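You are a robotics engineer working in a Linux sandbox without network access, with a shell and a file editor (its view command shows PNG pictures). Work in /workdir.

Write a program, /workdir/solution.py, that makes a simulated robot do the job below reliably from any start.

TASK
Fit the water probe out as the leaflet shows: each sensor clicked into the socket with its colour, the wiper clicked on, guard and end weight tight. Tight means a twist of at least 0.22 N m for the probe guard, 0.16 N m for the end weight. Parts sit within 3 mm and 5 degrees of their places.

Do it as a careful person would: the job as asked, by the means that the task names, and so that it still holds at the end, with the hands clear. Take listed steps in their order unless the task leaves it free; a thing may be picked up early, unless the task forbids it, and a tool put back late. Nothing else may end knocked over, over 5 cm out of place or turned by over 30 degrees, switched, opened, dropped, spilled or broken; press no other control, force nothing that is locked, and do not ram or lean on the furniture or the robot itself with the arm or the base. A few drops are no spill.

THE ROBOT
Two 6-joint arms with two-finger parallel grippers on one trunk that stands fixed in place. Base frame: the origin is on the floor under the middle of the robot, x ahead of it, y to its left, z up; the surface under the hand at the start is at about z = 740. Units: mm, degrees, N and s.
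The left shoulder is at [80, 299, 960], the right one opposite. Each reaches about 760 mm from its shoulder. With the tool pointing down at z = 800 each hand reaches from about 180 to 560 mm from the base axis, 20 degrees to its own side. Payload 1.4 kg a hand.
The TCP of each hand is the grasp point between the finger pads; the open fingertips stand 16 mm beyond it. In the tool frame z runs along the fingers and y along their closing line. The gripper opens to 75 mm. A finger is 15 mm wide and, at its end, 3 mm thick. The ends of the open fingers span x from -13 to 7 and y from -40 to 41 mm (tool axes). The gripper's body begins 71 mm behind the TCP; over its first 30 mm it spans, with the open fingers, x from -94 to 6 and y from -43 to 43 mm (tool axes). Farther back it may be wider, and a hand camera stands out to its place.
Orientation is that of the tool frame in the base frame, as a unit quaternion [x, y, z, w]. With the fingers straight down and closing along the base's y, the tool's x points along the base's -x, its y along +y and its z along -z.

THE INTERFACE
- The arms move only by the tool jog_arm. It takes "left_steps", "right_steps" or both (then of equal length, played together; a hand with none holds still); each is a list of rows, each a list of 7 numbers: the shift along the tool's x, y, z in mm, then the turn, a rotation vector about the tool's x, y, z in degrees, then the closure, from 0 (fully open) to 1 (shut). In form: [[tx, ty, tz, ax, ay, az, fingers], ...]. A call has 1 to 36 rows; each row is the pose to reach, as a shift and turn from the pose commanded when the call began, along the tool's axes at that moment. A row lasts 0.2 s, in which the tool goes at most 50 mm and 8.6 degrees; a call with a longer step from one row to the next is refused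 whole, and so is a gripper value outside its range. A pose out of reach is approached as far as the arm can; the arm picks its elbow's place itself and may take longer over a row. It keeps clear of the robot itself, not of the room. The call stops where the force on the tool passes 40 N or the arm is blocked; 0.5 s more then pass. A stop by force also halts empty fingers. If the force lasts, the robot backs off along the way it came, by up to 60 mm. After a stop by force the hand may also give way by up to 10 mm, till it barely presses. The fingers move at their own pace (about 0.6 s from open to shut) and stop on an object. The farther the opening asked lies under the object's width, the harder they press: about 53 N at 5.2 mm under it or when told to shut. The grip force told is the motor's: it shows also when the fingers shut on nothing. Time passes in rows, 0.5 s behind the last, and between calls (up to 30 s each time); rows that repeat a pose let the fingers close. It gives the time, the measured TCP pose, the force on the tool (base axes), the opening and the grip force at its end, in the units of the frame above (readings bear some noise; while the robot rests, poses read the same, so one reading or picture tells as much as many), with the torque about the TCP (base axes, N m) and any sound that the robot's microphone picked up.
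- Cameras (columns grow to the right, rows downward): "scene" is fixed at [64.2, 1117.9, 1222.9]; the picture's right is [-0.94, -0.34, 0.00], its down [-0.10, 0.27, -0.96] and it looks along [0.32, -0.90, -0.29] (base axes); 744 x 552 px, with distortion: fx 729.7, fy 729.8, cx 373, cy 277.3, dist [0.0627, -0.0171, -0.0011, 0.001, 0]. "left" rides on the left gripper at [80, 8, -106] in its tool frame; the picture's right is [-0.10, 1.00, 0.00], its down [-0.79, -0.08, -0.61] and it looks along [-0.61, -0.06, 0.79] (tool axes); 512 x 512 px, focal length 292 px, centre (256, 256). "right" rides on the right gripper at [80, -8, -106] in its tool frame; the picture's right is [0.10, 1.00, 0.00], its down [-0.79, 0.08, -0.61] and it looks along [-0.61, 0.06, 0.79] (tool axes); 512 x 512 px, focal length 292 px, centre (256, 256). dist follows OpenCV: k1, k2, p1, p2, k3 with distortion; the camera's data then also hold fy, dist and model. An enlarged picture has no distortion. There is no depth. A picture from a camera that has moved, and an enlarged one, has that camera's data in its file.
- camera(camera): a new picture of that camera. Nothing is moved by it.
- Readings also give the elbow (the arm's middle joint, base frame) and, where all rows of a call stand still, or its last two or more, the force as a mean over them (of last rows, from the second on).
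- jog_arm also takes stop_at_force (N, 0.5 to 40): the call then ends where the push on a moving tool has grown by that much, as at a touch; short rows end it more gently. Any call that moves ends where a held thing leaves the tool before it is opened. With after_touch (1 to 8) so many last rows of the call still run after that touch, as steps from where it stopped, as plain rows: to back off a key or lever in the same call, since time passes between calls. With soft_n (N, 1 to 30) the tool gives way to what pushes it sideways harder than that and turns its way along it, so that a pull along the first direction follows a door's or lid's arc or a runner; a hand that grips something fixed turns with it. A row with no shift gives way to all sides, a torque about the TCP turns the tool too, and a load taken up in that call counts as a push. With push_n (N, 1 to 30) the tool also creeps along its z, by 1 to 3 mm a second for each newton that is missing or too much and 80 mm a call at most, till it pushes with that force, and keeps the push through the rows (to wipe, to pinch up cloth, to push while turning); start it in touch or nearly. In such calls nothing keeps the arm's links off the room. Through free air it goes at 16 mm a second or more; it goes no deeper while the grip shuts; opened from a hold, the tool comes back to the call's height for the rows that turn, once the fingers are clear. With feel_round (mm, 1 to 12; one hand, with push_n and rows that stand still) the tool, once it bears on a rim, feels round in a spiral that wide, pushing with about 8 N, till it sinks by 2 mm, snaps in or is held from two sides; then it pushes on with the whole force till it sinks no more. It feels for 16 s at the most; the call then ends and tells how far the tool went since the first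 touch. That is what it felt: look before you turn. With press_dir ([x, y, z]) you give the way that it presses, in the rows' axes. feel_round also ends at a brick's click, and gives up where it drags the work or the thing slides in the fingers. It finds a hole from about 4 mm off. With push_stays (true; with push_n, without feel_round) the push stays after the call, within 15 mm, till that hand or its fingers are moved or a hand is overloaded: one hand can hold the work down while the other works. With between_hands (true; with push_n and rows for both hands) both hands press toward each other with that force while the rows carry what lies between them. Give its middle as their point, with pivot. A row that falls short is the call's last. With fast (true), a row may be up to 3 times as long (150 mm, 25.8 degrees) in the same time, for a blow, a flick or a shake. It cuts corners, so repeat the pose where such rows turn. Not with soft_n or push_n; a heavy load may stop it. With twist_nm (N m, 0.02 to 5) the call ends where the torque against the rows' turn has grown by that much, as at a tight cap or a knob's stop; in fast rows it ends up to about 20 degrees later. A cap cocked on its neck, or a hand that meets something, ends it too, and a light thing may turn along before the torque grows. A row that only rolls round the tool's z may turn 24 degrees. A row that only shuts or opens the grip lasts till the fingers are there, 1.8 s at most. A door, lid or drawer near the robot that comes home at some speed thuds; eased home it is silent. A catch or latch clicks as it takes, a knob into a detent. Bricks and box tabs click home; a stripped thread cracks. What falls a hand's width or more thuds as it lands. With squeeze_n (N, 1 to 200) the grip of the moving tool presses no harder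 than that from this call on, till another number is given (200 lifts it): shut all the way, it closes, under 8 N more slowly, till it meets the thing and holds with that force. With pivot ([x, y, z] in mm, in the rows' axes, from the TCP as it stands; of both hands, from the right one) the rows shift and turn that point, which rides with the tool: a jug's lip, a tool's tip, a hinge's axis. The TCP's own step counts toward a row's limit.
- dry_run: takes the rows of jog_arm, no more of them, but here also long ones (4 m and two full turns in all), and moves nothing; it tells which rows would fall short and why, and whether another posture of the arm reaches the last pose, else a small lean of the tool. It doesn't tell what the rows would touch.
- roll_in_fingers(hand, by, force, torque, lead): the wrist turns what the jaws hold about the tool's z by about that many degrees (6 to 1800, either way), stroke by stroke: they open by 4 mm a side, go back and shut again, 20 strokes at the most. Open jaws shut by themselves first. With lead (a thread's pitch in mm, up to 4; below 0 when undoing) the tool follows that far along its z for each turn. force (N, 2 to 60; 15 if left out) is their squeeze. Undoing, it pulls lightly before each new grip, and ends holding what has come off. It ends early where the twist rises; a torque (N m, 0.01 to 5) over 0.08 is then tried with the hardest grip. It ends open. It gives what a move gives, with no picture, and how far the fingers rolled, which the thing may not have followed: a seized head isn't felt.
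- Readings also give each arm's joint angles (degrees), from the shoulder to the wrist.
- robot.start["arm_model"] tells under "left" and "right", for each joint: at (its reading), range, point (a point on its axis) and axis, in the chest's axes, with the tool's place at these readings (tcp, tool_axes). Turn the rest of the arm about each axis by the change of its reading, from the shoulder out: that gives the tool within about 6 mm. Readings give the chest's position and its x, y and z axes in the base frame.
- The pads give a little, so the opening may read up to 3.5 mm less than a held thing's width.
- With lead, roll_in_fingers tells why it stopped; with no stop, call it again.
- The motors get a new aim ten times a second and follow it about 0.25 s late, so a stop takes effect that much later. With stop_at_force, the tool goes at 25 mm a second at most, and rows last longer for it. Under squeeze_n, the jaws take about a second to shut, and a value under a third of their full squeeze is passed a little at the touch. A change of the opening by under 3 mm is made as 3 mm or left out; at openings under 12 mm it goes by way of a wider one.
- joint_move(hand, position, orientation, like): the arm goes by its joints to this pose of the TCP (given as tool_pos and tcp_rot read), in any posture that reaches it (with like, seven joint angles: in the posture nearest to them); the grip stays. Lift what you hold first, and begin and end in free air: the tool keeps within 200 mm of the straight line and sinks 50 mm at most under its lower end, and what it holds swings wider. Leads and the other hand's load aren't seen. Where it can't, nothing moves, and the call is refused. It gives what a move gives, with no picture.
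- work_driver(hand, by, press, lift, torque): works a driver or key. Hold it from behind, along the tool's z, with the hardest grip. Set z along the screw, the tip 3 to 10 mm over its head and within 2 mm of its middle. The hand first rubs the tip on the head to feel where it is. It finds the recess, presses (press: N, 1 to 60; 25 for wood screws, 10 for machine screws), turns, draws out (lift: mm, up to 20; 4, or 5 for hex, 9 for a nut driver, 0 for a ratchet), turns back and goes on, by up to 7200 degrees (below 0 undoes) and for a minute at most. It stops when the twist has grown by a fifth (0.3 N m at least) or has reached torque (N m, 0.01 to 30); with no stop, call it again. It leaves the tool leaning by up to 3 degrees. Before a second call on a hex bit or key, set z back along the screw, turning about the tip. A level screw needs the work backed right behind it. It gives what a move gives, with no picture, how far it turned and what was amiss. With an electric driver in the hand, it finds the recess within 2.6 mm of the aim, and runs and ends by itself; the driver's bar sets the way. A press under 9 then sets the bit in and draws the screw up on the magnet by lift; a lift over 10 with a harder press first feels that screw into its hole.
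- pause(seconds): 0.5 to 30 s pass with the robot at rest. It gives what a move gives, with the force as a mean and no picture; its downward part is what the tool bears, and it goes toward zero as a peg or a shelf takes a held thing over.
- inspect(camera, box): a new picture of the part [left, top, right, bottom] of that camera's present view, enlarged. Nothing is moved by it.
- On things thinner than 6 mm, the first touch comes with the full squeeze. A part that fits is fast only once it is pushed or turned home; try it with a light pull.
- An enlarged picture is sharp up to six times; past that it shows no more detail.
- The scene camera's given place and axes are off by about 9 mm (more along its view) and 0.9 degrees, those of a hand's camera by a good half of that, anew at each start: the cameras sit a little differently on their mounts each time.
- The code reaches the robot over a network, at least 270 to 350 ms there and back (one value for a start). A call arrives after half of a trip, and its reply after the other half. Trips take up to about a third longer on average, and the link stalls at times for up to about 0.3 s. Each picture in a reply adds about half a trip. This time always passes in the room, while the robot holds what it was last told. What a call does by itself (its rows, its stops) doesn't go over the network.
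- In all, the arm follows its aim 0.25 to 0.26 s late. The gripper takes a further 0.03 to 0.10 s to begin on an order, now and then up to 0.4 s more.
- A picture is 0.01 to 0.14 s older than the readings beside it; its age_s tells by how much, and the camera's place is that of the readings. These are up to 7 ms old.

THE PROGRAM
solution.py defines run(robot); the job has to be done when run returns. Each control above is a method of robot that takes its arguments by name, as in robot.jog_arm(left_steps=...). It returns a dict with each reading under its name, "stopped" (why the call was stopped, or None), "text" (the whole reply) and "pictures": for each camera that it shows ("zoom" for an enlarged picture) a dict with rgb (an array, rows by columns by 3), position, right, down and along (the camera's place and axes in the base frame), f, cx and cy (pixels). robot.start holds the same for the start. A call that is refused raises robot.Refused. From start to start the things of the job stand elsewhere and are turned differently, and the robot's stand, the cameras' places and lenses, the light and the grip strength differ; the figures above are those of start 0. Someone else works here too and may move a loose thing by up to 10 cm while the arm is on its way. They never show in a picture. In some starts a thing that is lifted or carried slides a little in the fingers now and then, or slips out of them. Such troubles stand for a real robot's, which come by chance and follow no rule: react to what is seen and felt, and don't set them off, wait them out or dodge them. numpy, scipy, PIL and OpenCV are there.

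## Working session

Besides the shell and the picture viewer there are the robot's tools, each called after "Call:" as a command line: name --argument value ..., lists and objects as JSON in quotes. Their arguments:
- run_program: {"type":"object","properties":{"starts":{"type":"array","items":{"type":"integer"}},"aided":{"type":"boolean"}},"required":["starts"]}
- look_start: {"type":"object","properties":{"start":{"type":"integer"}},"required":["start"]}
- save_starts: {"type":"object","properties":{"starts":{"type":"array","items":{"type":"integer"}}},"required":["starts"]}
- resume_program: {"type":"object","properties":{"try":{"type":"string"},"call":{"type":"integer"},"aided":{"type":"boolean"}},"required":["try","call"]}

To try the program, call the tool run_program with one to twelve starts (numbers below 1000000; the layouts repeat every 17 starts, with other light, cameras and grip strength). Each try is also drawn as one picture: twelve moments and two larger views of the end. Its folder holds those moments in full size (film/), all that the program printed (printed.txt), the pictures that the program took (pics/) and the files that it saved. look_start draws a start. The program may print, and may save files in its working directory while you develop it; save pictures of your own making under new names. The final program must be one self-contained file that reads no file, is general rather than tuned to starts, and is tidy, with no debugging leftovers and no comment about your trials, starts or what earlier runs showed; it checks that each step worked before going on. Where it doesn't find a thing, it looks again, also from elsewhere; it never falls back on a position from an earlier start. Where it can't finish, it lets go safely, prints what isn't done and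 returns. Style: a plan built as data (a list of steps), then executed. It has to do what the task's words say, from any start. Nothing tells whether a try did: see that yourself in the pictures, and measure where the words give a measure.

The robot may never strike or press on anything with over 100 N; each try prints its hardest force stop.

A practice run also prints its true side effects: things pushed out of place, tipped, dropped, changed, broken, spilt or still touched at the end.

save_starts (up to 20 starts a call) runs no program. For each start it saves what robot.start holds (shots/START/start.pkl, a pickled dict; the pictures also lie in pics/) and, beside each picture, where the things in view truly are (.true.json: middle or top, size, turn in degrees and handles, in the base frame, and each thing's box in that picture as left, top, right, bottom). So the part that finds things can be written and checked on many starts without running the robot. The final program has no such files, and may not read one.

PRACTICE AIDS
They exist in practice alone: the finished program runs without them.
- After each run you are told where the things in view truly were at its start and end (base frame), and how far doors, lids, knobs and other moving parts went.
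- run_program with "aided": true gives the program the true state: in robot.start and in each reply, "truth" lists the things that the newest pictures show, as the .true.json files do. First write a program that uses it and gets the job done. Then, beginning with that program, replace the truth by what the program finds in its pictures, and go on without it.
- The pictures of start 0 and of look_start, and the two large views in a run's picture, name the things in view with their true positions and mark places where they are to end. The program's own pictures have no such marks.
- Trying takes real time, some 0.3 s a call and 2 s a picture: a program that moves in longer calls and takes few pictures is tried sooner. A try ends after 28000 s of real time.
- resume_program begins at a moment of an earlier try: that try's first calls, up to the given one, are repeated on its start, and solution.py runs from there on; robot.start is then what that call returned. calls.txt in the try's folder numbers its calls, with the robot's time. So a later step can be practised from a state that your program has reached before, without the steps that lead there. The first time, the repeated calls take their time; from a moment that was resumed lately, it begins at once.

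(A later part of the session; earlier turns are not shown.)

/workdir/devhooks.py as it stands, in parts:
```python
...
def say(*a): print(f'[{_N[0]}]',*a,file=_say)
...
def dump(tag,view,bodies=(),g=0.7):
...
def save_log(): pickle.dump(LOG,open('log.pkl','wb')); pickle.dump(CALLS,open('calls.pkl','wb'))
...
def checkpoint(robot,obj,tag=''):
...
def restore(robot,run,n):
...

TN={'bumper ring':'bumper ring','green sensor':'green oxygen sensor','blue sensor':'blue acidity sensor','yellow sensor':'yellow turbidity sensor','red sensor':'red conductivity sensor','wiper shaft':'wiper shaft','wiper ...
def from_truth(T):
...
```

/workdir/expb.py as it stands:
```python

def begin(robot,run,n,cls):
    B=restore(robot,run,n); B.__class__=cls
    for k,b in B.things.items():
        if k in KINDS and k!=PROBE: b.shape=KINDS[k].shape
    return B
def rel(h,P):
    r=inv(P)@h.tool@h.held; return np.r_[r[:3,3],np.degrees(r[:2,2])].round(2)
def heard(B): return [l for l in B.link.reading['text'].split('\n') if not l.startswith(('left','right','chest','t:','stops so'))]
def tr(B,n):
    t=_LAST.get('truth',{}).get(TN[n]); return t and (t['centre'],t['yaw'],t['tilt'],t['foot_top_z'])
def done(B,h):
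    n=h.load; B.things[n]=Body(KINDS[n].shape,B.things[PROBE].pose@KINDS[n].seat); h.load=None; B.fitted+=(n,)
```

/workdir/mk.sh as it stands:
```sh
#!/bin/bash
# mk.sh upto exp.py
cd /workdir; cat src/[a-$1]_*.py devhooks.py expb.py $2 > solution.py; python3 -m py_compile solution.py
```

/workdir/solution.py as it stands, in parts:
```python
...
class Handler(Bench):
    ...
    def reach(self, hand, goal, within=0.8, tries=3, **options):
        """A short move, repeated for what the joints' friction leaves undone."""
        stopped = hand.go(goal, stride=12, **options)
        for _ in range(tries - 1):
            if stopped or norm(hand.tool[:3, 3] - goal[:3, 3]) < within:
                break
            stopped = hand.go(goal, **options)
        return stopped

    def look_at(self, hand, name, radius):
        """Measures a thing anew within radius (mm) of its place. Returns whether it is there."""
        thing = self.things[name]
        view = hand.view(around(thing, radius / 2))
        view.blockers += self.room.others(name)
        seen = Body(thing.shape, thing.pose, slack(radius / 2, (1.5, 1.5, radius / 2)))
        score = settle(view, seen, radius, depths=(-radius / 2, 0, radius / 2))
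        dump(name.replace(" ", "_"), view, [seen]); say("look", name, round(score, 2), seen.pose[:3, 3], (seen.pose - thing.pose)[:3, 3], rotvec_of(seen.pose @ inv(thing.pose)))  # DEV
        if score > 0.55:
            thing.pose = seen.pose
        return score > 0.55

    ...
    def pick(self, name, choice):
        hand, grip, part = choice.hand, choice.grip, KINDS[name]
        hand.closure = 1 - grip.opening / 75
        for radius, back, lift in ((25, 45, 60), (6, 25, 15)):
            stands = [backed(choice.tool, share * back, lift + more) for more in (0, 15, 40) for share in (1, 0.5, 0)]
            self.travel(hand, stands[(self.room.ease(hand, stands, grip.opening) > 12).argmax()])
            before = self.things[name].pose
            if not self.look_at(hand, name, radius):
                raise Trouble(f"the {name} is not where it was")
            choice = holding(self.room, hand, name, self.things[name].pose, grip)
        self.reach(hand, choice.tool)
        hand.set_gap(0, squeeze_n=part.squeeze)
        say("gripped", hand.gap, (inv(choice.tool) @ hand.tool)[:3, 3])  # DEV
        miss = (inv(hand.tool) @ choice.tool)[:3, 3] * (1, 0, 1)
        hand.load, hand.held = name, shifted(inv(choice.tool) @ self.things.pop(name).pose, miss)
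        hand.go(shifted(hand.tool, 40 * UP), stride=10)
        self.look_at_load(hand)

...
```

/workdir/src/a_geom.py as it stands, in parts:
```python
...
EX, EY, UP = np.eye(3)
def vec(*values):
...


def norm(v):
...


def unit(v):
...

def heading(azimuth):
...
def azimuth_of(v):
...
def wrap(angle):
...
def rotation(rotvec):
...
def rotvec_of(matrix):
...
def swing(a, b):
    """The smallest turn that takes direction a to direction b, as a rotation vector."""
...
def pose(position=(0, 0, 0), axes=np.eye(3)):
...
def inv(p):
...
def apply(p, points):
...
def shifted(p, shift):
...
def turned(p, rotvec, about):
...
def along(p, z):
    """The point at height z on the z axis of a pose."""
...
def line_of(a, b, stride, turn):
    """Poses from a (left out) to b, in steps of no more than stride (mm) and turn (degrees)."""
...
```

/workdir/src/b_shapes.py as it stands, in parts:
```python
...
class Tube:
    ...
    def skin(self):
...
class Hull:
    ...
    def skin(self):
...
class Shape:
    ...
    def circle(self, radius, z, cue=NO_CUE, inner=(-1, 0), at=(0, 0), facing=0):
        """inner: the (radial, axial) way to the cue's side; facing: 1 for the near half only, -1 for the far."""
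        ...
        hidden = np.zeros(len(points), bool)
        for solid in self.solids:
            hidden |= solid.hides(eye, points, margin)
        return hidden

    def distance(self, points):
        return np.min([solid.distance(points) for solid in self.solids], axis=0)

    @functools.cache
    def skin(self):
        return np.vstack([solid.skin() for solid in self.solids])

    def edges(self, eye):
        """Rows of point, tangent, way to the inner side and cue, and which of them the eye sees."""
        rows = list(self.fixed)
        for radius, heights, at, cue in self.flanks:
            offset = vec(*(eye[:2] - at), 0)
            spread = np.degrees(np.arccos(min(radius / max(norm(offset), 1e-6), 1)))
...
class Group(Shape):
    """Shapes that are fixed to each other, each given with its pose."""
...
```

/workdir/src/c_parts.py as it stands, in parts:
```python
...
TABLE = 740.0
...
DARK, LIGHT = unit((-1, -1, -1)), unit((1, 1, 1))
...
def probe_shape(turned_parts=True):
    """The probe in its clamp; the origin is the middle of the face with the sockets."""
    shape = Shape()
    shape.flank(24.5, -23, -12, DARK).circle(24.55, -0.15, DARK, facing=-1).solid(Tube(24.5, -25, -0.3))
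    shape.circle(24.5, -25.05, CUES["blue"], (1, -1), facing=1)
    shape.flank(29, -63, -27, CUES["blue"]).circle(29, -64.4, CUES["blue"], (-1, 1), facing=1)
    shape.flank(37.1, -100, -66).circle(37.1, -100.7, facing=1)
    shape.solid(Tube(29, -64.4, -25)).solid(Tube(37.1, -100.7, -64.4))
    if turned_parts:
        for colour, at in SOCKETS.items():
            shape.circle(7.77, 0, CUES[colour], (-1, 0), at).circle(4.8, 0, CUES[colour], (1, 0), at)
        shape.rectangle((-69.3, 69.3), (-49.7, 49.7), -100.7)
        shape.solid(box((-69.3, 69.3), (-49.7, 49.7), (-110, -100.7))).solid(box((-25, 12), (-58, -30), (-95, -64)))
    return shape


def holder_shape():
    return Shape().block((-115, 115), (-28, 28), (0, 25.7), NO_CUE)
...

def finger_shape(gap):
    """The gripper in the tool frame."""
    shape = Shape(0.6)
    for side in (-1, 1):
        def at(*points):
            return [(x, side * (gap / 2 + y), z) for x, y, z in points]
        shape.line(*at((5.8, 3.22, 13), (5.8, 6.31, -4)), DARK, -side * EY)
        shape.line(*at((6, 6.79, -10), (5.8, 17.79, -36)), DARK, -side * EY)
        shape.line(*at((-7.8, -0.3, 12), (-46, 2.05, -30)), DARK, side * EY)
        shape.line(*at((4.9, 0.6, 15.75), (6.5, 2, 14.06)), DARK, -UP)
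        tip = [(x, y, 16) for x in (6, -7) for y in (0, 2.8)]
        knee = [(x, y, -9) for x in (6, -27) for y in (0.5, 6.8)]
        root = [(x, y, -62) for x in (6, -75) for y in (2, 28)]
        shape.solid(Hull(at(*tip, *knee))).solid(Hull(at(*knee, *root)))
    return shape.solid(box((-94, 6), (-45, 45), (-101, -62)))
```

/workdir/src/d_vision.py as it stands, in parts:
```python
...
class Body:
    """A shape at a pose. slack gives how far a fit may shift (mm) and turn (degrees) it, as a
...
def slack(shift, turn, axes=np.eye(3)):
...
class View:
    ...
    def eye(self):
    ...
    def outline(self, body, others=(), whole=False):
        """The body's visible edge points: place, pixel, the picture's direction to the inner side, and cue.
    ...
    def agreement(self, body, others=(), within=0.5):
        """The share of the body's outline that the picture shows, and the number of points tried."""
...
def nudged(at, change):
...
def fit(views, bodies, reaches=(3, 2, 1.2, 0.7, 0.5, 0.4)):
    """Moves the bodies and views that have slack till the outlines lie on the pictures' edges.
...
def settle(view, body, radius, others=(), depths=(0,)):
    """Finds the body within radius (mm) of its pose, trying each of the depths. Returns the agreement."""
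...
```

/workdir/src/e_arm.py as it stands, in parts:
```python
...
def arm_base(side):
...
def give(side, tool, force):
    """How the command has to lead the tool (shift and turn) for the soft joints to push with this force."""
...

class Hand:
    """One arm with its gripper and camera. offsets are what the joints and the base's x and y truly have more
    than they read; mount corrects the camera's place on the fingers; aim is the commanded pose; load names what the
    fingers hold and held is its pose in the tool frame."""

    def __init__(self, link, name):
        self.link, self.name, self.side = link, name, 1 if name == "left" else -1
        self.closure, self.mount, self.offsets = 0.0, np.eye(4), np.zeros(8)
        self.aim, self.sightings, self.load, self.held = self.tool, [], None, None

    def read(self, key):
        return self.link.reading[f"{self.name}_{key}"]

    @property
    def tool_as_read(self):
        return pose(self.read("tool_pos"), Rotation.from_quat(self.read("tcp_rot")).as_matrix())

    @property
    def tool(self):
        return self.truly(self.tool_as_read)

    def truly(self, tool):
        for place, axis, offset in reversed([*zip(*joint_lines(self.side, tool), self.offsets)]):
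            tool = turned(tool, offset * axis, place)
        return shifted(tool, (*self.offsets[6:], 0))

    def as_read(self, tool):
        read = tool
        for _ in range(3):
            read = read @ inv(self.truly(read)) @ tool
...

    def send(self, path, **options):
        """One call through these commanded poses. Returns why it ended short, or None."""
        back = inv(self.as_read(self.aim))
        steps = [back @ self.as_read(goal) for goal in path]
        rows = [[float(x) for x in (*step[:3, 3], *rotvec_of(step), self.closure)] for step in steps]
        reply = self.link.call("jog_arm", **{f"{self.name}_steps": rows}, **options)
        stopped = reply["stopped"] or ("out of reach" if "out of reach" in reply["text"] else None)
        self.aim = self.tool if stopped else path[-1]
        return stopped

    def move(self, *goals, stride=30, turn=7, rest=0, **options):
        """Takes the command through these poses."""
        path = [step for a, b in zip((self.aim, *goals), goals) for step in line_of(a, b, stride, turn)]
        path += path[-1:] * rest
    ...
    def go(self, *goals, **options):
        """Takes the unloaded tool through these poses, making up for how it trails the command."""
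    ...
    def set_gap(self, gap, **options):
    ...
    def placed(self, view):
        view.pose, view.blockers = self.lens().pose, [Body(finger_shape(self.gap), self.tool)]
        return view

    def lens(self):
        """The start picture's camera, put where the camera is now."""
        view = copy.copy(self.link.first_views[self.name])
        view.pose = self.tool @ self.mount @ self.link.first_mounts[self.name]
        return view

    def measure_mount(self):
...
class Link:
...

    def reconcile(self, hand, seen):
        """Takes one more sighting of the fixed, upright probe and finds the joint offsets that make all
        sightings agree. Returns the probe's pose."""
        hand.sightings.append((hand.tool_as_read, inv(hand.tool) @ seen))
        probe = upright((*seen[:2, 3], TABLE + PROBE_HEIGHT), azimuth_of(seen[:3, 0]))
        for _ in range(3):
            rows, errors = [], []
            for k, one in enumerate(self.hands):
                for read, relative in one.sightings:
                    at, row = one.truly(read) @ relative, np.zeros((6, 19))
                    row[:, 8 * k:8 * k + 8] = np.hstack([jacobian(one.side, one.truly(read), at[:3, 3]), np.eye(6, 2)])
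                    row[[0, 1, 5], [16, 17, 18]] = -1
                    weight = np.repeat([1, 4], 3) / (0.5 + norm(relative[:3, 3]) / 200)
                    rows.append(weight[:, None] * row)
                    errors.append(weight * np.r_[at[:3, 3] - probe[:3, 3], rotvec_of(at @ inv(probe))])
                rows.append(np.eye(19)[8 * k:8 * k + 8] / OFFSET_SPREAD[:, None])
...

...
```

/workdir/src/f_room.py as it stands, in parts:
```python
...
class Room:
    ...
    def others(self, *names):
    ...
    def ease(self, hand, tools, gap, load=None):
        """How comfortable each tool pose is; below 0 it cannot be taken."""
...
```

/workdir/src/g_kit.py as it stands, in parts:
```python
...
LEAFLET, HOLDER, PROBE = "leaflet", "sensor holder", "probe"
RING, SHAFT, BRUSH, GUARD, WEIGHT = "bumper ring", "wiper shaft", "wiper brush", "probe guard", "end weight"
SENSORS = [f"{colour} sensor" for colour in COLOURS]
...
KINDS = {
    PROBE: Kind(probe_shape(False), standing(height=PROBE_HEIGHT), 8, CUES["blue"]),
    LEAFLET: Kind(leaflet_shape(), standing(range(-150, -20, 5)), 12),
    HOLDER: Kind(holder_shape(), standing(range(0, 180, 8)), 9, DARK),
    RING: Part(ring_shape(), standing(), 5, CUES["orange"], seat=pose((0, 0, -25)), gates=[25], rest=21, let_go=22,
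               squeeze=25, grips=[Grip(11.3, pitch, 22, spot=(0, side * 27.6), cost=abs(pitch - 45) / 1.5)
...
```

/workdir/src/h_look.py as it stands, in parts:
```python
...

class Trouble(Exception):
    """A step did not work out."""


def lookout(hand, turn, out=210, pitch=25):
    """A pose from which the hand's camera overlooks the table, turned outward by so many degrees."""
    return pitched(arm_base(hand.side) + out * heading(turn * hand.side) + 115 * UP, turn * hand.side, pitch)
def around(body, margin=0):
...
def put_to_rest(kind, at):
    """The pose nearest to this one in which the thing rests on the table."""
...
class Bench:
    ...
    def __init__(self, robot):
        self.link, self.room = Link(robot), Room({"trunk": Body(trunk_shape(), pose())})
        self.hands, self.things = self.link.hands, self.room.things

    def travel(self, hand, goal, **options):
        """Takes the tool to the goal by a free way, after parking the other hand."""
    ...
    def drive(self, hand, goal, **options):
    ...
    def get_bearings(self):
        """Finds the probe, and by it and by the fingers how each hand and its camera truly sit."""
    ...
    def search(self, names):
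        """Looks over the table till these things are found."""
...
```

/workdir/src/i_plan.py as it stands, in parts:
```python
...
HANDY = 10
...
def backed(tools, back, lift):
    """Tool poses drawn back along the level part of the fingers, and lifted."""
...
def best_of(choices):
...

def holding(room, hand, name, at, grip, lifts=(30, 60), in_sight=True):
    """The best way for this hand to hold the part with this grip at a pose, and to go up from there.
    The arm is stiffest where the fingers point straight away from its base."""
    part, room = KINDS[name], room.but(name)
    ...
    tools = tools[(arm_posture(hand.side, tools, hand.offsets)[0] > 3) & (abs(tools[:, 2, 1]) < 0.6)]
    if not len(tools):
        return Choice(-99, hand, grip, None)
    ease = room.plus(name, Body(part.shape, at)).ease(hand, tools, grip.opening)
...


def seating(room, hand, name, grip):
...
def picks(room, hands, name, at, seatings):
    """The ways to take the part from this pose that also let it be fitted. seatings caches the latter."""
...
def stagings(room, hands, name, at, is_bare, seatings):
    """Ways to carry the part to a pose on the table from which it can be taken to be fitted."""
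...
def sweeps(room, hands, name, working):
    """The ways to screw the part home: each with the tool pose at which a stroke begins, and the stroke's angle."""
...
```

```bash
cd /workdir && python3 - <<'E'
s=open('src/e_arm.py').read()
s=s.replace('''class Hand:
    """One arm''','''class Trouble(Exception):
    """A step did not work out."""


class Hand:
    """One arm''')
s=s.replace('''load names what the
    fingers hold and held is its pose in the tool frame."""''','''load names what the
    fingers hold, held is its pose in the tool frame and width the opening that it left them."""''')
s=s.replace("self.aim, self.sightings, self.load, self.held = self.tool, [], None, None","self.aim, self.sightings = self.tool, []\n        self.load, self.held, self.grip, self.width = None, None, None, 0")
s=s.replace('''        self.aim = self.tool if stopped else path[-1]
        return stopped
''','''        self.aim = self.tool if stopped else path[-1]
        if self.load and self.gap < 0.6 * self.width:
            name, self.load = self.load, None
            raise Trouble(f"the {name} slipped out of the fingers")
        return stopped
''')
s=s.replace('''    def send(self, path''','''    @property
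    def load_pose(self):
        return self.tool @ self.held

    def twist_about(self, point):
        """The torque (N m) on the tool about the vertical through the point."""
        return self.read("wrist_torque")[2] + np.cross(self.tool[:3, 3] - point, self.force)[2] / 1000

    def send(self, path''')
s=s.replace('''    def lens(self):
        """The start picture's camera, put where the camera is now."""
        view = copy.copy(self.link.first_views[self.name])
        view.pose = self.tool @ self.mount @ self.link.first_mounts[self.name]
        return view
''','''    def lens(self, tool=None):
        """The start picture's camera, put where the camera is now or would be at this tool pose."""
        view, tool = copy.copy(self.link.first_views[self.name]), self.tool if tool is None else tool
        view.pose = tool @ self.mount @ self.link.first_mounts[self.name]
        view.blockers = [Body(finger_shape(round(self.gap)), tool)]
        return view
''')
s=s.replace('''        view.pose, view.blockers = self.lens().pose, [Body(finger_shape(self.gap), self.tool)]
        return view
''','''        lens = self.lens()
        view.pose, view.blockers = lens.pose, lens.blockers
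        return view
''')
s=s.replace('''    def reconcile(self''','''    def heard(self, *sounds):
        return any(sound in line for line in self.reading["text"].splitlines() if "heard" in line for sound in sounds)

    def reconcile(self''')
open('src/e_arm.py','w').write(s)
s=open('src/c_parts.py').read()
s=s.replace("def finger_shape(gap):","@functools.cache\ndef finger_shape(gap):")
s=s.replace('''    return shape


def weight_shape''','''    return shape.circle(20.5, 132, DARK, (-1, 0))


def weight_shape''')
open('src/c_parts.py','w').write(s)
s=open('src/h_look.py').read()
s=s.replace('''class Trouble(Exception):
    """A step did not work out."""


''','')
open('src/h_look.py','w').write(s)
E
cat > src/j_handle.py <<'E'


# ------------------------------------------------------------------ picking up and putting down

TOUCH = 4.5


class Handler(Bench):
    """Picks parts up, carries them and lets them down."""

    def reach(self, hand, goal, within=0.8, tries=3):
        """A short move, repeated for what the joints' friction leaves undone."""
        for _ in range(tries):
            if hand.go(goal, stride=12) or norm(hand.tool[:3, 3] - goal[:3, 3]) < within:
                return

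    def lower(self, hand, goal, step=5):
        """Takes the command straight down to the goal. Ends where the tool stays behind, as at a touch."""
        hand.aim = hand.tool
        while hand.aim[2, 3] > goal[2, 3] + 0.1 and hand.tool[2, 3] < hand.aim[2, 3] + TOUCH:
            drift = (goal - hand.tool)[:3, 3] * (1, 1, 0)
            drop = min(step, hand.aim[2, 3] - goal[2, 3])
            if hand.move(shifted(hand.aim, 0.4 * drift - drop * UP), stride=4):
                return

    def look_at(self, hand, name, radius):
        """Measures a thing anew within radius (mm) of its place. Returns whether it is there."""
        thing = self.things[name]
        view = hand.view(around(thing, radius / 2))
        view.blockers += self.room.others(name)
        seen = Body(thing.shape, thing.pose, slack(radius / 2, (1.5, 1.5, radius / 2)))
        score = settle(view, seen, radius, depths=(-radius / 2, 0, radius / 2))
        note("look", view, [seen], hand, name, round(score, 2), seen.pose[:3, 3], (seen.pose - thing.pose)[:3, 3], rotvec_of(seen.pose @ inv(thing.pose)))  # DEV
        if score > 0.55:
            thing.pose = seen.pose
        return score > 0.55

    def look_at_load(self, hand, view=None):
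        """Measures how the load sits in the fingers, which it may have slid or swung in."""
        shape, tool = KINDS[hand.load].shape, hand.tool
        pinch, best = along(tool, 9), (0, None)
        for radius, swings in ((3, [0]), (12, range(-30, 31, 10))):
            if view is None or radius > 3:
                view = hand.view(around(Body(shape, hand.load_pose), 2 * radius - 6))
                view.blockers += self.room.others()
            for angle in swings:
                seen = Body(shape, turned(hand.load_pose, angle * tool[:3, 1], pinch))
                lever = np.eye(6)
                lever[:3, 3:] = np.radians(np.cross(np.eye(3), seen.pose[:3, 3] - pinch).T)
                seen.slack = lever @ slack((radius / 3, 0.3, radius / 3), (0.8, 3, 0.8), tool[:3, :3]) @ lever.T
                best = max(best, (settle(view, seen, radius), seen), key=lambda trial: trial[0])
            note("load", view, [best[1] or seen], hand, hand.load, round(best[0], 2), (inv(tool) @ (best[1] or seen).pose - hand.held)[:3, 3], rotvec_of(inv(tool) @ (best[1] or seen).pose @ inv(hand.held)))  # DEV
            if best[0] > 0.5:
                hand.held = inv(tool) @ best[1].pose
                return

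    def stand_off(self, choice, name, back, lift):
        """A pose back from the grip, with a free way to it, from which the camera sees the part well."""
        hand, thing = choice.hand, self.things[name]

        def merit(stand):
            way = self.room.ease(hand, line_of(choice.tool, stand, 10, 90), choice.grip.opening)
            lens = hand.lens(stand)
            seen = len(lens.outline(thing, self.room.others())[0]) / len(lens.outline(thing, whole=True)[0])
            return min(way.min(), 0) + min(way[-1], 15) / 15 + min(seen, 0.7) - (stand - choice.tool)[2, 3] / 300

        return max((backed(choice.tool, share * back, lift + more) for more in (0, 15, 40) for share in (1, 0.5, 0)),
                   key=merit)

    def pick(self, name, choice):
        hand, grip, part = choice.hand, choice.grip, KINDS[name]
        hand.closure = 1 - grip.opening / 75
        for radius, back, lift in ((25, 45, 60), (6, 25, 15)):
            self.travel(hand, self.stand_off(choice, name, back, lift))
            if not self.look_at(hand, name, radius):
                self.miss(name)
                raise Trouble(f"the {name} is not where it was")
            choice = holding(self.room, hand, name, self.things[name].pose, grip, near=choice.tool)
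            if choice.ease <= 0:
                raise Trouble(f"the {name} cannot be reached")
        stand = hand.tool
        self.reach(hand, choice.tool)
        hand.set_gap(0, squeeze_n=part.squeeze)
        say("gripped", hand.gap, (inv(choice.tool) @ hand.tool)[:3, 3])  # DEV
        if hand.gap < 1.5:
            hand.set_gap(grip.opening, squeeze_n=200)
            hand.go(stand)
            raise Trouble(f"the fingers missed the {name}")
        miss = (inv(hand.tool) @ choice.tool)[:3, 3] * (1, 0, 1)
        hand.held = shifted(inv(choice.tool) @ self.miss(name), miss)
        hand.load, hand.grip, hand.width = name, grip, hand.gap
        line = hand.tool
        for lift in (12, 42):
            hand.go(shifted(line, lift * UP), stride=10)
        self.look_at_load(hand)

    def let_go(self, hand, at, opening=None):
        """Opens the fingers, leaving the load at this pose, and takes them away."""
        self.things[hand.load], hand.load = Body(KINDS[hand.load].shape, at), None
        hand.set_gap(opening or hand.grip.opening, squeeze_n=200)
        self.withdraw(hand)

    def withdraw(self, hand):
        """Takes the open fingers away from what they are next to."""
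        gap, tool = hand.gap, hand.tool
        aways = [backed(tool, back, lift) for back, lift in ((25, 20), (10, 30), (0, 30), (45, 5))]
        hand.go(max(aways, key=lambda away: self.room.ease(hand, line_of(tool, away, 10, 90), gap).round().sum()),
                stride=12)

    def put_down(self, hand, place):
        """Lets the load down on the table, in this pose."""
        goal = place @ inv(hand.held)
        self.travel(hand, shifted(goal, 40 * UP))
        self.look_at_load(hand)
        place = put_to_rest(KINDS[hand.load], shifted(hand.load_pose, -40 * UP))
        goal = place @ inv(hand.held)
        self.reach(hand, shifted(goal, 10 * UP))
        self.lower(hand, shifted(goal, -8 * UP), step=3)
        hand.move(hand.tool)
        self.let_go(hand, place)

    def take(self, name):
        """Picks the part up so that it can be fitted, after setting it down more handily if need be."""
        seatings = {}
        for staged in range(3):
            if name not in self.things:
                self.search([name])
            at = self.things[name].pose
            choice = best_of(picks(self.room, self.hands, name, at, seatings))
            if choice is None or choice.ease < HANDY and not staged and self.is_on_table(name):
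                ways = stagings(self.room, self.hands, name, at, self.bare_table(), seatings)
                choice = best_of(itertools.islice(ways, 40)) or choice
            if choice is None:
                break
            say("choice", name, choice.hand.name, KINDS[name].carries.index(choice.grip), round(choice.ease), choice.goal is not None)  # DEV
            self.pick(name, choice)
            if choice.goal is None:
                return choice.hand
            self.put_down(choice.hand, choice.goal)
        raise Trouble(f"neither hand can take the {name}")
E
cat > src/k_fit.py <<'E'


# ------------------------------------------------------------------ fitting the parts

THREAD_PITCH = 2.0


class Fitter(Handler):
    """Brings parts to the probe and makes them fast."""

    def see_probe(self, hand, also=(), radius=5):
        """The probe's pose as this hand sees it from where it is, and the picture, which shows these bodies too."""
        probe = self.things[PROBE]
        whole = Group((probe.shape, pose()), *((KINDS[name].shape, KINDS[name].seat) for name in self.fitted))
        seen = Body(whole, probe.pose, slack(radius, 0.4))
        top = max([0] + [KINDS[name].seat[2, 3] + 2 * KINDS[name].middle[2] for name in self.fitted])
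        face = [28 * heading(azimuth) + z * UP for azimuth in range(0, 360, 45) for z in (top - 80, top) if z > -40]
        view = hand.view(np.vstack([apply(probe.pose, face + [-35 * UP] * (top < 60)), *map(around, also)]))
        view.blockers += [body for body in self.room.others(PROBE, *self.fitted) if body not in also]
        score = settle(view, seen, radius, also)
        note("probe", view, [seen, *also], hand, hand.load, round(score, 2), (seen.pose - probe.pose)[:3, 3], rotvec_of(seen.pose @ inv(probe.pose)), fitted=list(self.fitted))  # DEV
        if score < 0.4:
            raise Trouble("the probe is not to be made out")
        view.blockers.append(seen)
        return seen.pose, view

    def see_seat(self, hand):
        """Measures the load and its seat in one picture. Returns the seat's pose."""
        part = KINDS[hand.load]
        probe, view = self.see_probe(hand, [Body(part.shape, hand.load_pose)])
        self.look_at_load(hand, view)
        say("rel", rel(hand, probe @ part.seat), true_rel(hand.load))  # DEV
        return probe @ part.seat

    def gauge(self, hand, name, highest=9):
        """The seat's pose, and how far above it the part sits. A part that is not there counts as missing."""
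        part = KINDS[name]
        probe, view = self.see_probe(hand, [self.things[name]])
        seat = probe @ part.seat
        trials = [Body(part.shape, seat @ pose((0, 0, height)), slack((0.5, 0.5, 1), (0.4, 0.4, 3)))
                  for height in np.arange(0, highest + 1, 1.5)]
        for trial in trials:
            fit([view], [trial], (1, 0.7, 0.5, 0.4))
        best = max(trials, key=lambda trial: view.agreement(trial)[0])
        height = (inv(seat) @ best.pose)[2, 3]
        note("gauge", view, [best], hand, name, round(view.agreement(best)[0], 2), (inv(seat) @ best.pose)[:3, 3], rotvec_of(inv(seat) @ best.pose), true_rel(name))  # DEV
        if view.agreement(best)[0] < 0.4:
            self.miss(name)
            raise Trouble(f"the {name} is not on the probe")
        self.things[name].pose = self.things[PROBE].pose @ part.seat @ pose((0, 0, height))
        return seat, height

    def tool_for(self, hand, seat, height):
        """The tool pose, turned least from the present one, that holds the load this high above its seat."""
        at, now = seat @ pose((0, 0, height)), hand.load_pose
        if KINDS[hand.load].is_round:
            at = pose(at[:3, 3], rotation(swing(now[:3, 2], at[:3, 2])) @ now[:3, :3])
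        return at @ inv(hand.held)

    def align(self, hand, height, aside):
        """Brings the load this high above its seat, shifted by aside. Returns the seat so shifted.
        Each correction ends with the same little motion, so that the joints' friction stays alike."""
        for _ in range(6):
            seat = shifted(self.see_seat(hand), aside)
            goal = self.tool_for(hand, seat, height)
            off = (goal @ hand.held - hand.load_pose)[:3, 3]
            if norm(off[:2]) < 0.9 and abs(off[2]) < 2.5 and norm(rotvec_of(goal @ inv(hand.tool))) < 1.5:
                break
            hand.go(shifted(goal, 4 * UP + 2 * goal[:3, 1]), goal, stride=5)
        return seat

    def insert(self, hand):
        """Takes the load over its seat and down through its gates, till it rests. Returns the seat."""
        name, part = hand.load, KINDS[hand.load]
        choice = seating(self.room, hand, name, hand.grip)
        if choice.ease <= 0:
            raise Trouble(f"the {name} cannot be brought to its place")
        seat = self.things[PROBE].pose @ part.seat @ pose((0, 0, part.let_go))
        spin = inv(seat) @ choice.tool @ inv(hand.grip.tool)
        self.travel(hand, seat @ pose((0, 0, part.gates[0] + 20 - part.let_go)) @ spin @ hand.grip.tool)
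        ahead = unit(hand.tool[:3, 2] * (1, 1, 0))
        for gate, below in zip(part.gates, [gate + 4 for gate in part.gates[1:]] + [part.rest - 1.5]):
            for aside in (0, 0, 1.5, -1.5):
                seat = self.align(hand, gate + 4, aside * ahead)
                start = hand.tool
                self.lower(hand, self.tool_for(hand, seat, max(below, gate - 12)))
                height = (inv(seat) @ hand.load_pose)[2, 3]
                say("lowered", gate, round(height, 1), hand.force, true_rel(name))  # DEV
                if height < gate - min((gate - below - 1.5) / 2, 5):
                    break
                hand.move(start)
            else:
                raise Trouble(f"the {name} does not go in")
            if below < gate - 12:
                self.lower(hand, self.tool_for(hand, seat, below), step=12)
        return seat

    def press(self, hand, travel, hardest=44):
        """Pushes straight down, harder and harder, till it clicks or the tool has gone too far.
        Takes the push back, and returns whether it clicked."""
        line, eased, clicked = hand.tool, hand.aim, False
        for force in range(4, hardest + 1, 4):
            stopped = hand.move(nudged(hand.aim, give(hand.side, line, -4 * UP)), stride=2, turn=1)
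            gone, clicked = (hand.tool - line)[:3, 3], self.link.heard("snap", "click")
            say("press", force, gone, hand.force, clicked)  # DEV
            if stopped or clicked or norm(gone[:2]) > 7 or -gone[2] > travel + 0.25 * force + 4:
                break
        hand.move(shifted(line, -travel * UP) if stopped else eased, stride=4)
        return clicked

    def slip_on(self, hand):
        """Lets the ring go over the neck, down which it slides."""
        name, part = hand.load, KINDS[hand.load]
        self.insert(hand)
        self.let_go(hand, self.things[PROBE].pose @ part.seat, 14)
        if self.gauge(hand, name, 24)[1] > 2:
            raise Trouble(f"the {name} is stuck on the neck")

    def click_in(self, hand):
        name, part = hand.load, KINDS[hand.load]
        self.insert(hand)
        clicked = self.press(hand, part.rest)
        self.let_go(hand, self.things[PROBE].pose @ part.seat)
        if self.gauge(hand, name)[1] > (2 if clicked else 0.8):
            raise Trouble(f"the {name} has not clicked in")

    def turn(self, hand, axis, angle, **options):
        """Turns the command clockwise about the vertical through axis, following the thread down."""
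        turns = np.linspace(0, angle, 1 + int(np.ceil(angle / 7)))[1:]
        return hand.move(*(shifted(turned(hand.aim, -turn * UP, axis), -turn / 360 * THREAD_PITCH * UP)
                           for turn in turns), turn=7.1, **options)

    def tighten(self, hand, axis, twist):
        """Turns on in small steps. Returns whether the torque has shown well over this twist several times."""
        shown = 0
        for _ in range(10):
            self.turn(hand, axis, 3, rest=2)
            shown += hand.twist_about(axis) > twist + 0.2
            say("twist", round(hand.twist_about(axis), 2))  # DEV
            if shown == 3:
                return True
        return False

    def screw_on(self, hand):
        """Sets the load on its thread and turns it a little, so that it stays."""
        name, part = hand.load, KINDS[hand.load]
        seat = self.insert(hand)
        axis = hand.load_pose[:3, 3]
        ahead = [turned(hand.tool, -turn * UP, axis) for turn in range(5, 50, 5)]
        self.turn(hand, axis, 5 * np.cumprod(self.room.ease(hand, ahead, 75) > 10).sum() + 1)
        self.let_go(hand, self.things[PROBE].pose @ part.seat @ pose((0, 0, part.rest)))
        self.screw_home(name, hand)

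    def screw_home(self, name, hand):
        """Turns the part stroke by stroke till it is down on its seat and tight."""
        part = KINDS[name]
        sweep = best_of(sweeps(self.room, self.hands, name, hand))
        if sweep is None:
            raise Trouble(f"there is no room to turn the {name}")
        hand, axis = sweep.hand, (self.things[PROBE].pose @ part.seat)[:3, 3]
        hand.closure, start = 0, shifted(sweep.tool, part.rest * UP)
        self.travel(hand, backed(start, 50, 10))
        self.reach(hand, backed(start, 15, 0), tries=1)
        tight = False
        for _ in range(int(3 * 360 * part.rest / THREAD_PITCH / sweep.goal)):
            seat, height = self.gauge(hand, name)
            if tight and height < 1.2:
                return self.withdraw(hand)
            axis = seat[:3, 3]
            start = shifted(sweep.tool, axis - (self.things[PROBE].pose @ part.seat)[:3, 3] + height * UP)
            self.reach(hand, start, within=1.2, tries=2)
            hand.set_gap(0, squeeze_n=150 * part.twist + 5)
            hand.aim = shifted(hand.aim, 0 * UP)
            stopped = self.turn(hand, axis, sweep.goal, twist_nm=0.3)
            left = sweep.goal - wrap(azimuth_of(start[:3, 1]) - azimuth_of(hand.tool[:3, 1]))
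            say("stroke", hand.gap, round(left), round(hand.twist_about(axis), 2), bool(stopped), true_rel(name))  # DEV
            tight = bool(stopped) and left > 30 and self.tighten(hand, axis, part.twist)
            hand.set_gap(75)
            back = wrap(azimuth_of(start[:3, 1]) - azimuth_of(hand.tool[:3, 1]))
            hand.go(*(turned(start, -turn * UP, axis) for turn in np.linspace(back, 0, 2 + int(back / 6))), turn=7.1)
        raise Trouble(f"the {name} does not get tight")
E
python3 - <<'E'
s=open('/workdir/src/i_plan.py').read()
s=s.replace('''def holding(room, hand, name, at, grip, lifts=(30, 60), in_sight=True):
    """The best way for this hand to hold the part with this grip at a pose, and to go up from there.
    The arm is stiffest where the fingers point straight away from its base."""''','''def holding(room, hand, name, at, grip, lifts=(30, 60), in_sight=True, near=None):
    """The best way for this hand to hold the part with this grip at a pose, and to go up from there, turned little
    from the tool pose near. The arm is stiffest where the fingers point straight away from its base."""''')
s=s.replace('''    if not len(tools):
        return Choice''','''    if near is not None:
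        tools = tools[tools[:, :3, 1] @ near[:3, 1] > np.cos(np.radians(14))] if KINDS[name].is_round else tools
    if not len(tools):
        return Choice''')
open('/workdir/src/i_plan.py','w').write(s)
s=open('/workdir/src/h_look.py').read()
s=s.replace('''        self.hands, self.things = self.link.hands, self.room.things
''','''        self.hands, self.things, self.fitted = self.link.hands, self.room.things, []

    def miss(self, name):
        """Takes the thing off the list of what stands where. Returns its last pose."""
        return self.things.pop(name).pose

    def is_on_table(self, name):
        thing = self.things[name]
        return apply(thing.pose, thing.shape.skin())[:, 2].min() < TABLE + 3 and (
            name not in (*SENSORS, SHAFT) or thing.pose[2, 2] < 0.5)

    def bare_table(self):
        return lambda points: points[:, 0] > 280
''')
open('/workdir/src/h_look.py','w').write(s)
s=open('/workdir/devhooks.py').read()
s+='''
def note(tag,view,bodies,hand,name,*a,**kw):
    say(tag,name,*a); dump(tag+'_'+str(name).split()[-1 if name not in SENSORS else 0],view,bodies)
    ok,j=cv2.imencode('.jpg',view.rgb[...,::-1],[1,95])
    LOG.append(dict(tag=tag,n=_N[0],jpg=j,pose=view.pose.copy(),f=view.f,centre=view.centre,name=name,hand=hand.name,tool=hand.tool,gap=hand.gap,poses=[b.pose.copy() for b in bodies],T=_LAST.get('truth'),score=a[0],**kw))
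def rel(h,P):
    r=inv(P)@h.tool@h.held; return np.r_[r[:3,3],np.degrees(r[:2,2])].round(1)
def true_rel(n):
    t=_LAST.get('truth',{}).get(TN[n]); return t and ('T',*map(int,t['centre'][:2]),int(t['foot_top_z'][0]),int(t['yaw']),t['tilt'])
'''
open('/workdir/devhooks.py','w').write(s)
open('/workdir/expb.py','w').write('''
def begin(robot,run,n,cls):
    B=restore(robot,run,n); B.__class__=cls
    for k,b in B.things.items():
        if k in KINDS and k!=PROBE: b.shape=KINDS[k].shape
    for h in B.hands:
        if h.load: h.grip=min(KINDS[h.load].carries,key=lambda g:norm(g.tool-h.grip.tool))
    return B
RUN={0:'013_start17',3:'013_start20',**{k:f'013_start{k}' for k in (1,2,4,5,6,7,8)},**{k:f'014_start{k}' for k in range(9,17)}}
def layout_truth(robot):
    T0={t['name']:t for t in robot.start['truth']}
    for k,r in RUN.items():
        T=pickle.load(open(f'/workdir/runs/{r}/log.pkl','rb'))[-1]['T']
        if all(norm(vec(*T[n]['centre'])-T0[n]['centre'])<4 for n in T0 if n in T): say('layout',k); return T
''')
E
cat > exp21.py <<'E'
def run(robot):
    B=Fitter(robot)
    try:
        B.get_bearings(); B.things.update(from_truth(layout_truth(robot)))
        far=sorted(SENSORS,key=lambda n:-norm((B.things[PROBE].pose@KINDS[n].seat)[:3,3]-arm_base(1)))
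        for n,how in [(RING,B.slip_on),*[(n,B.click_in) for n in (*far,SHAFT,BRUSH)],(GUARD,B.screw_on),(WEIGHT,B.screw_on)]:
            checkpoint(robot,B,n); say('STEP',n,_time.process_time())
            how(B.take(n)); B.fitted.append(n); B.things[n].pose=B.things[PROBE].pose@KINDS[n].seat
        for h in B.hands: B.drive(h,lookout(h,50))
        say('DONE')
    except Exception: say(traceback.format_exc())
    save_log()
E
./mk.sh k exp21.py
```

```text
(no output)
```

Call:
run_program --starts '[17]' --aided true

```text
start 17: the program ran to its end; ended at 47 s after 28 calls; force stops 0; side effects: none; picture: runs/035_start17/film.png
truly, at the start (base frame, mm): bumper ring middle [564.0, 150.0, 745.0], turned 98.0 degrees; green oxygen sensor middle [425.0, 318.0, 783.0], turned -117.0 degrees; blue acidity sensor middle [409.0, 286.0, 783.0], turned -117.0 degrees; yellow turbidity sensor middle [392.0, 254.0, 783.0], turned -117.0 degrees; red conductivity sensor middle [376.0, 222.0, 783.0], turned -117.0 degrees; wiper shaft middle [360.0, 190.0, 795.0], turned -117.0 degrees; wiper brush middle [338.0, 148.0, 780.0], turned -117.0 degrees; probe guard middle [498.0, -343.0, 769.0], turned -101.0 degrees; end weight middle [432.0, -19.0, 750.0], turned 49.0 degrees; sensor holder middle [382.0, 234.0, 765.0], turned -117.0 degrees; funnel lid middle [535.0, 505.0, 753.0], turned -90.0 degrees; silicone bung middle [470.0, 565.0, 753.0], turned -90.0 degrees
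truly, at the end (base frame, mm): bumper ring middle [564.0, 150.0, 745.0], turned 98.0 degrees; green oxygen sensor middle [425.0, 318.0, 783.0], turned -117.0 degrees; blue acidity sensor middle [409.0, 286.0, 783.0], turned -117.0 degrees; yellow turbidity sensor middle [392.0, 254.0, 783.0], turned -117.0 degrees; red conductivity sensor middle [376.0, 222.0, 783.0], turned -117.0 degrees; wiper shaft middle [360.0, 190.0, 795.0], turned -117.0 degrees; wiper brush middle [338.0, 148.0, 780.0], turned -117.0 degrees; end weight middle [432.0, -19.0, 750.0], turned 49.0 degrees; sensor holder middle [382.0, 234.0, 765.0], turned -117.0 degrees; probe leaflet middle [806.0, -15.0, 873.0], turned -101.0 degrees; funnel lid middle [535.0, 505.0, 753.0], turned -90.0 degrees; silicone bung middle [470.0, 565.0, 753.0], turned -90.0 degrees
```

```bash
cd /workdir; r=$(ls -d runs/* | tail -1); echo $r; grep -v '^\[[0-9]*\]   [lr] t' $r/say.txt | sed -E 's/ +/ /g; s/\[ /[/g; s/ \]/]/g' | tail -n +22 | cut -c1-150 | head -150
```

```text
runs/035_start17
[28] look bumper ring 0.96 [572.26 145.26 740.31] [8.26 -4.74 0.31] [0.04 0.14 -0.]
[28] Traceback (most recent call last):
 File "solution.py", line 1755, in run
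 how(B.take(n)); B.fitted.append(n); B.things[n].pose=B.things[PROBE].pose@KINDS[n].seat
 ~~~~~~^^^
 File "solution.py", line 1482, in take
 self.pick(name, choice)
 ~~~~~~~~~^^^^^^^^^^^^^^
 File "solution.py", line 1426, in pick
 raise Trouble(f"the {name} cannot be reached")
<run_path>.Trouble: the bumper ring cannot be reached
```

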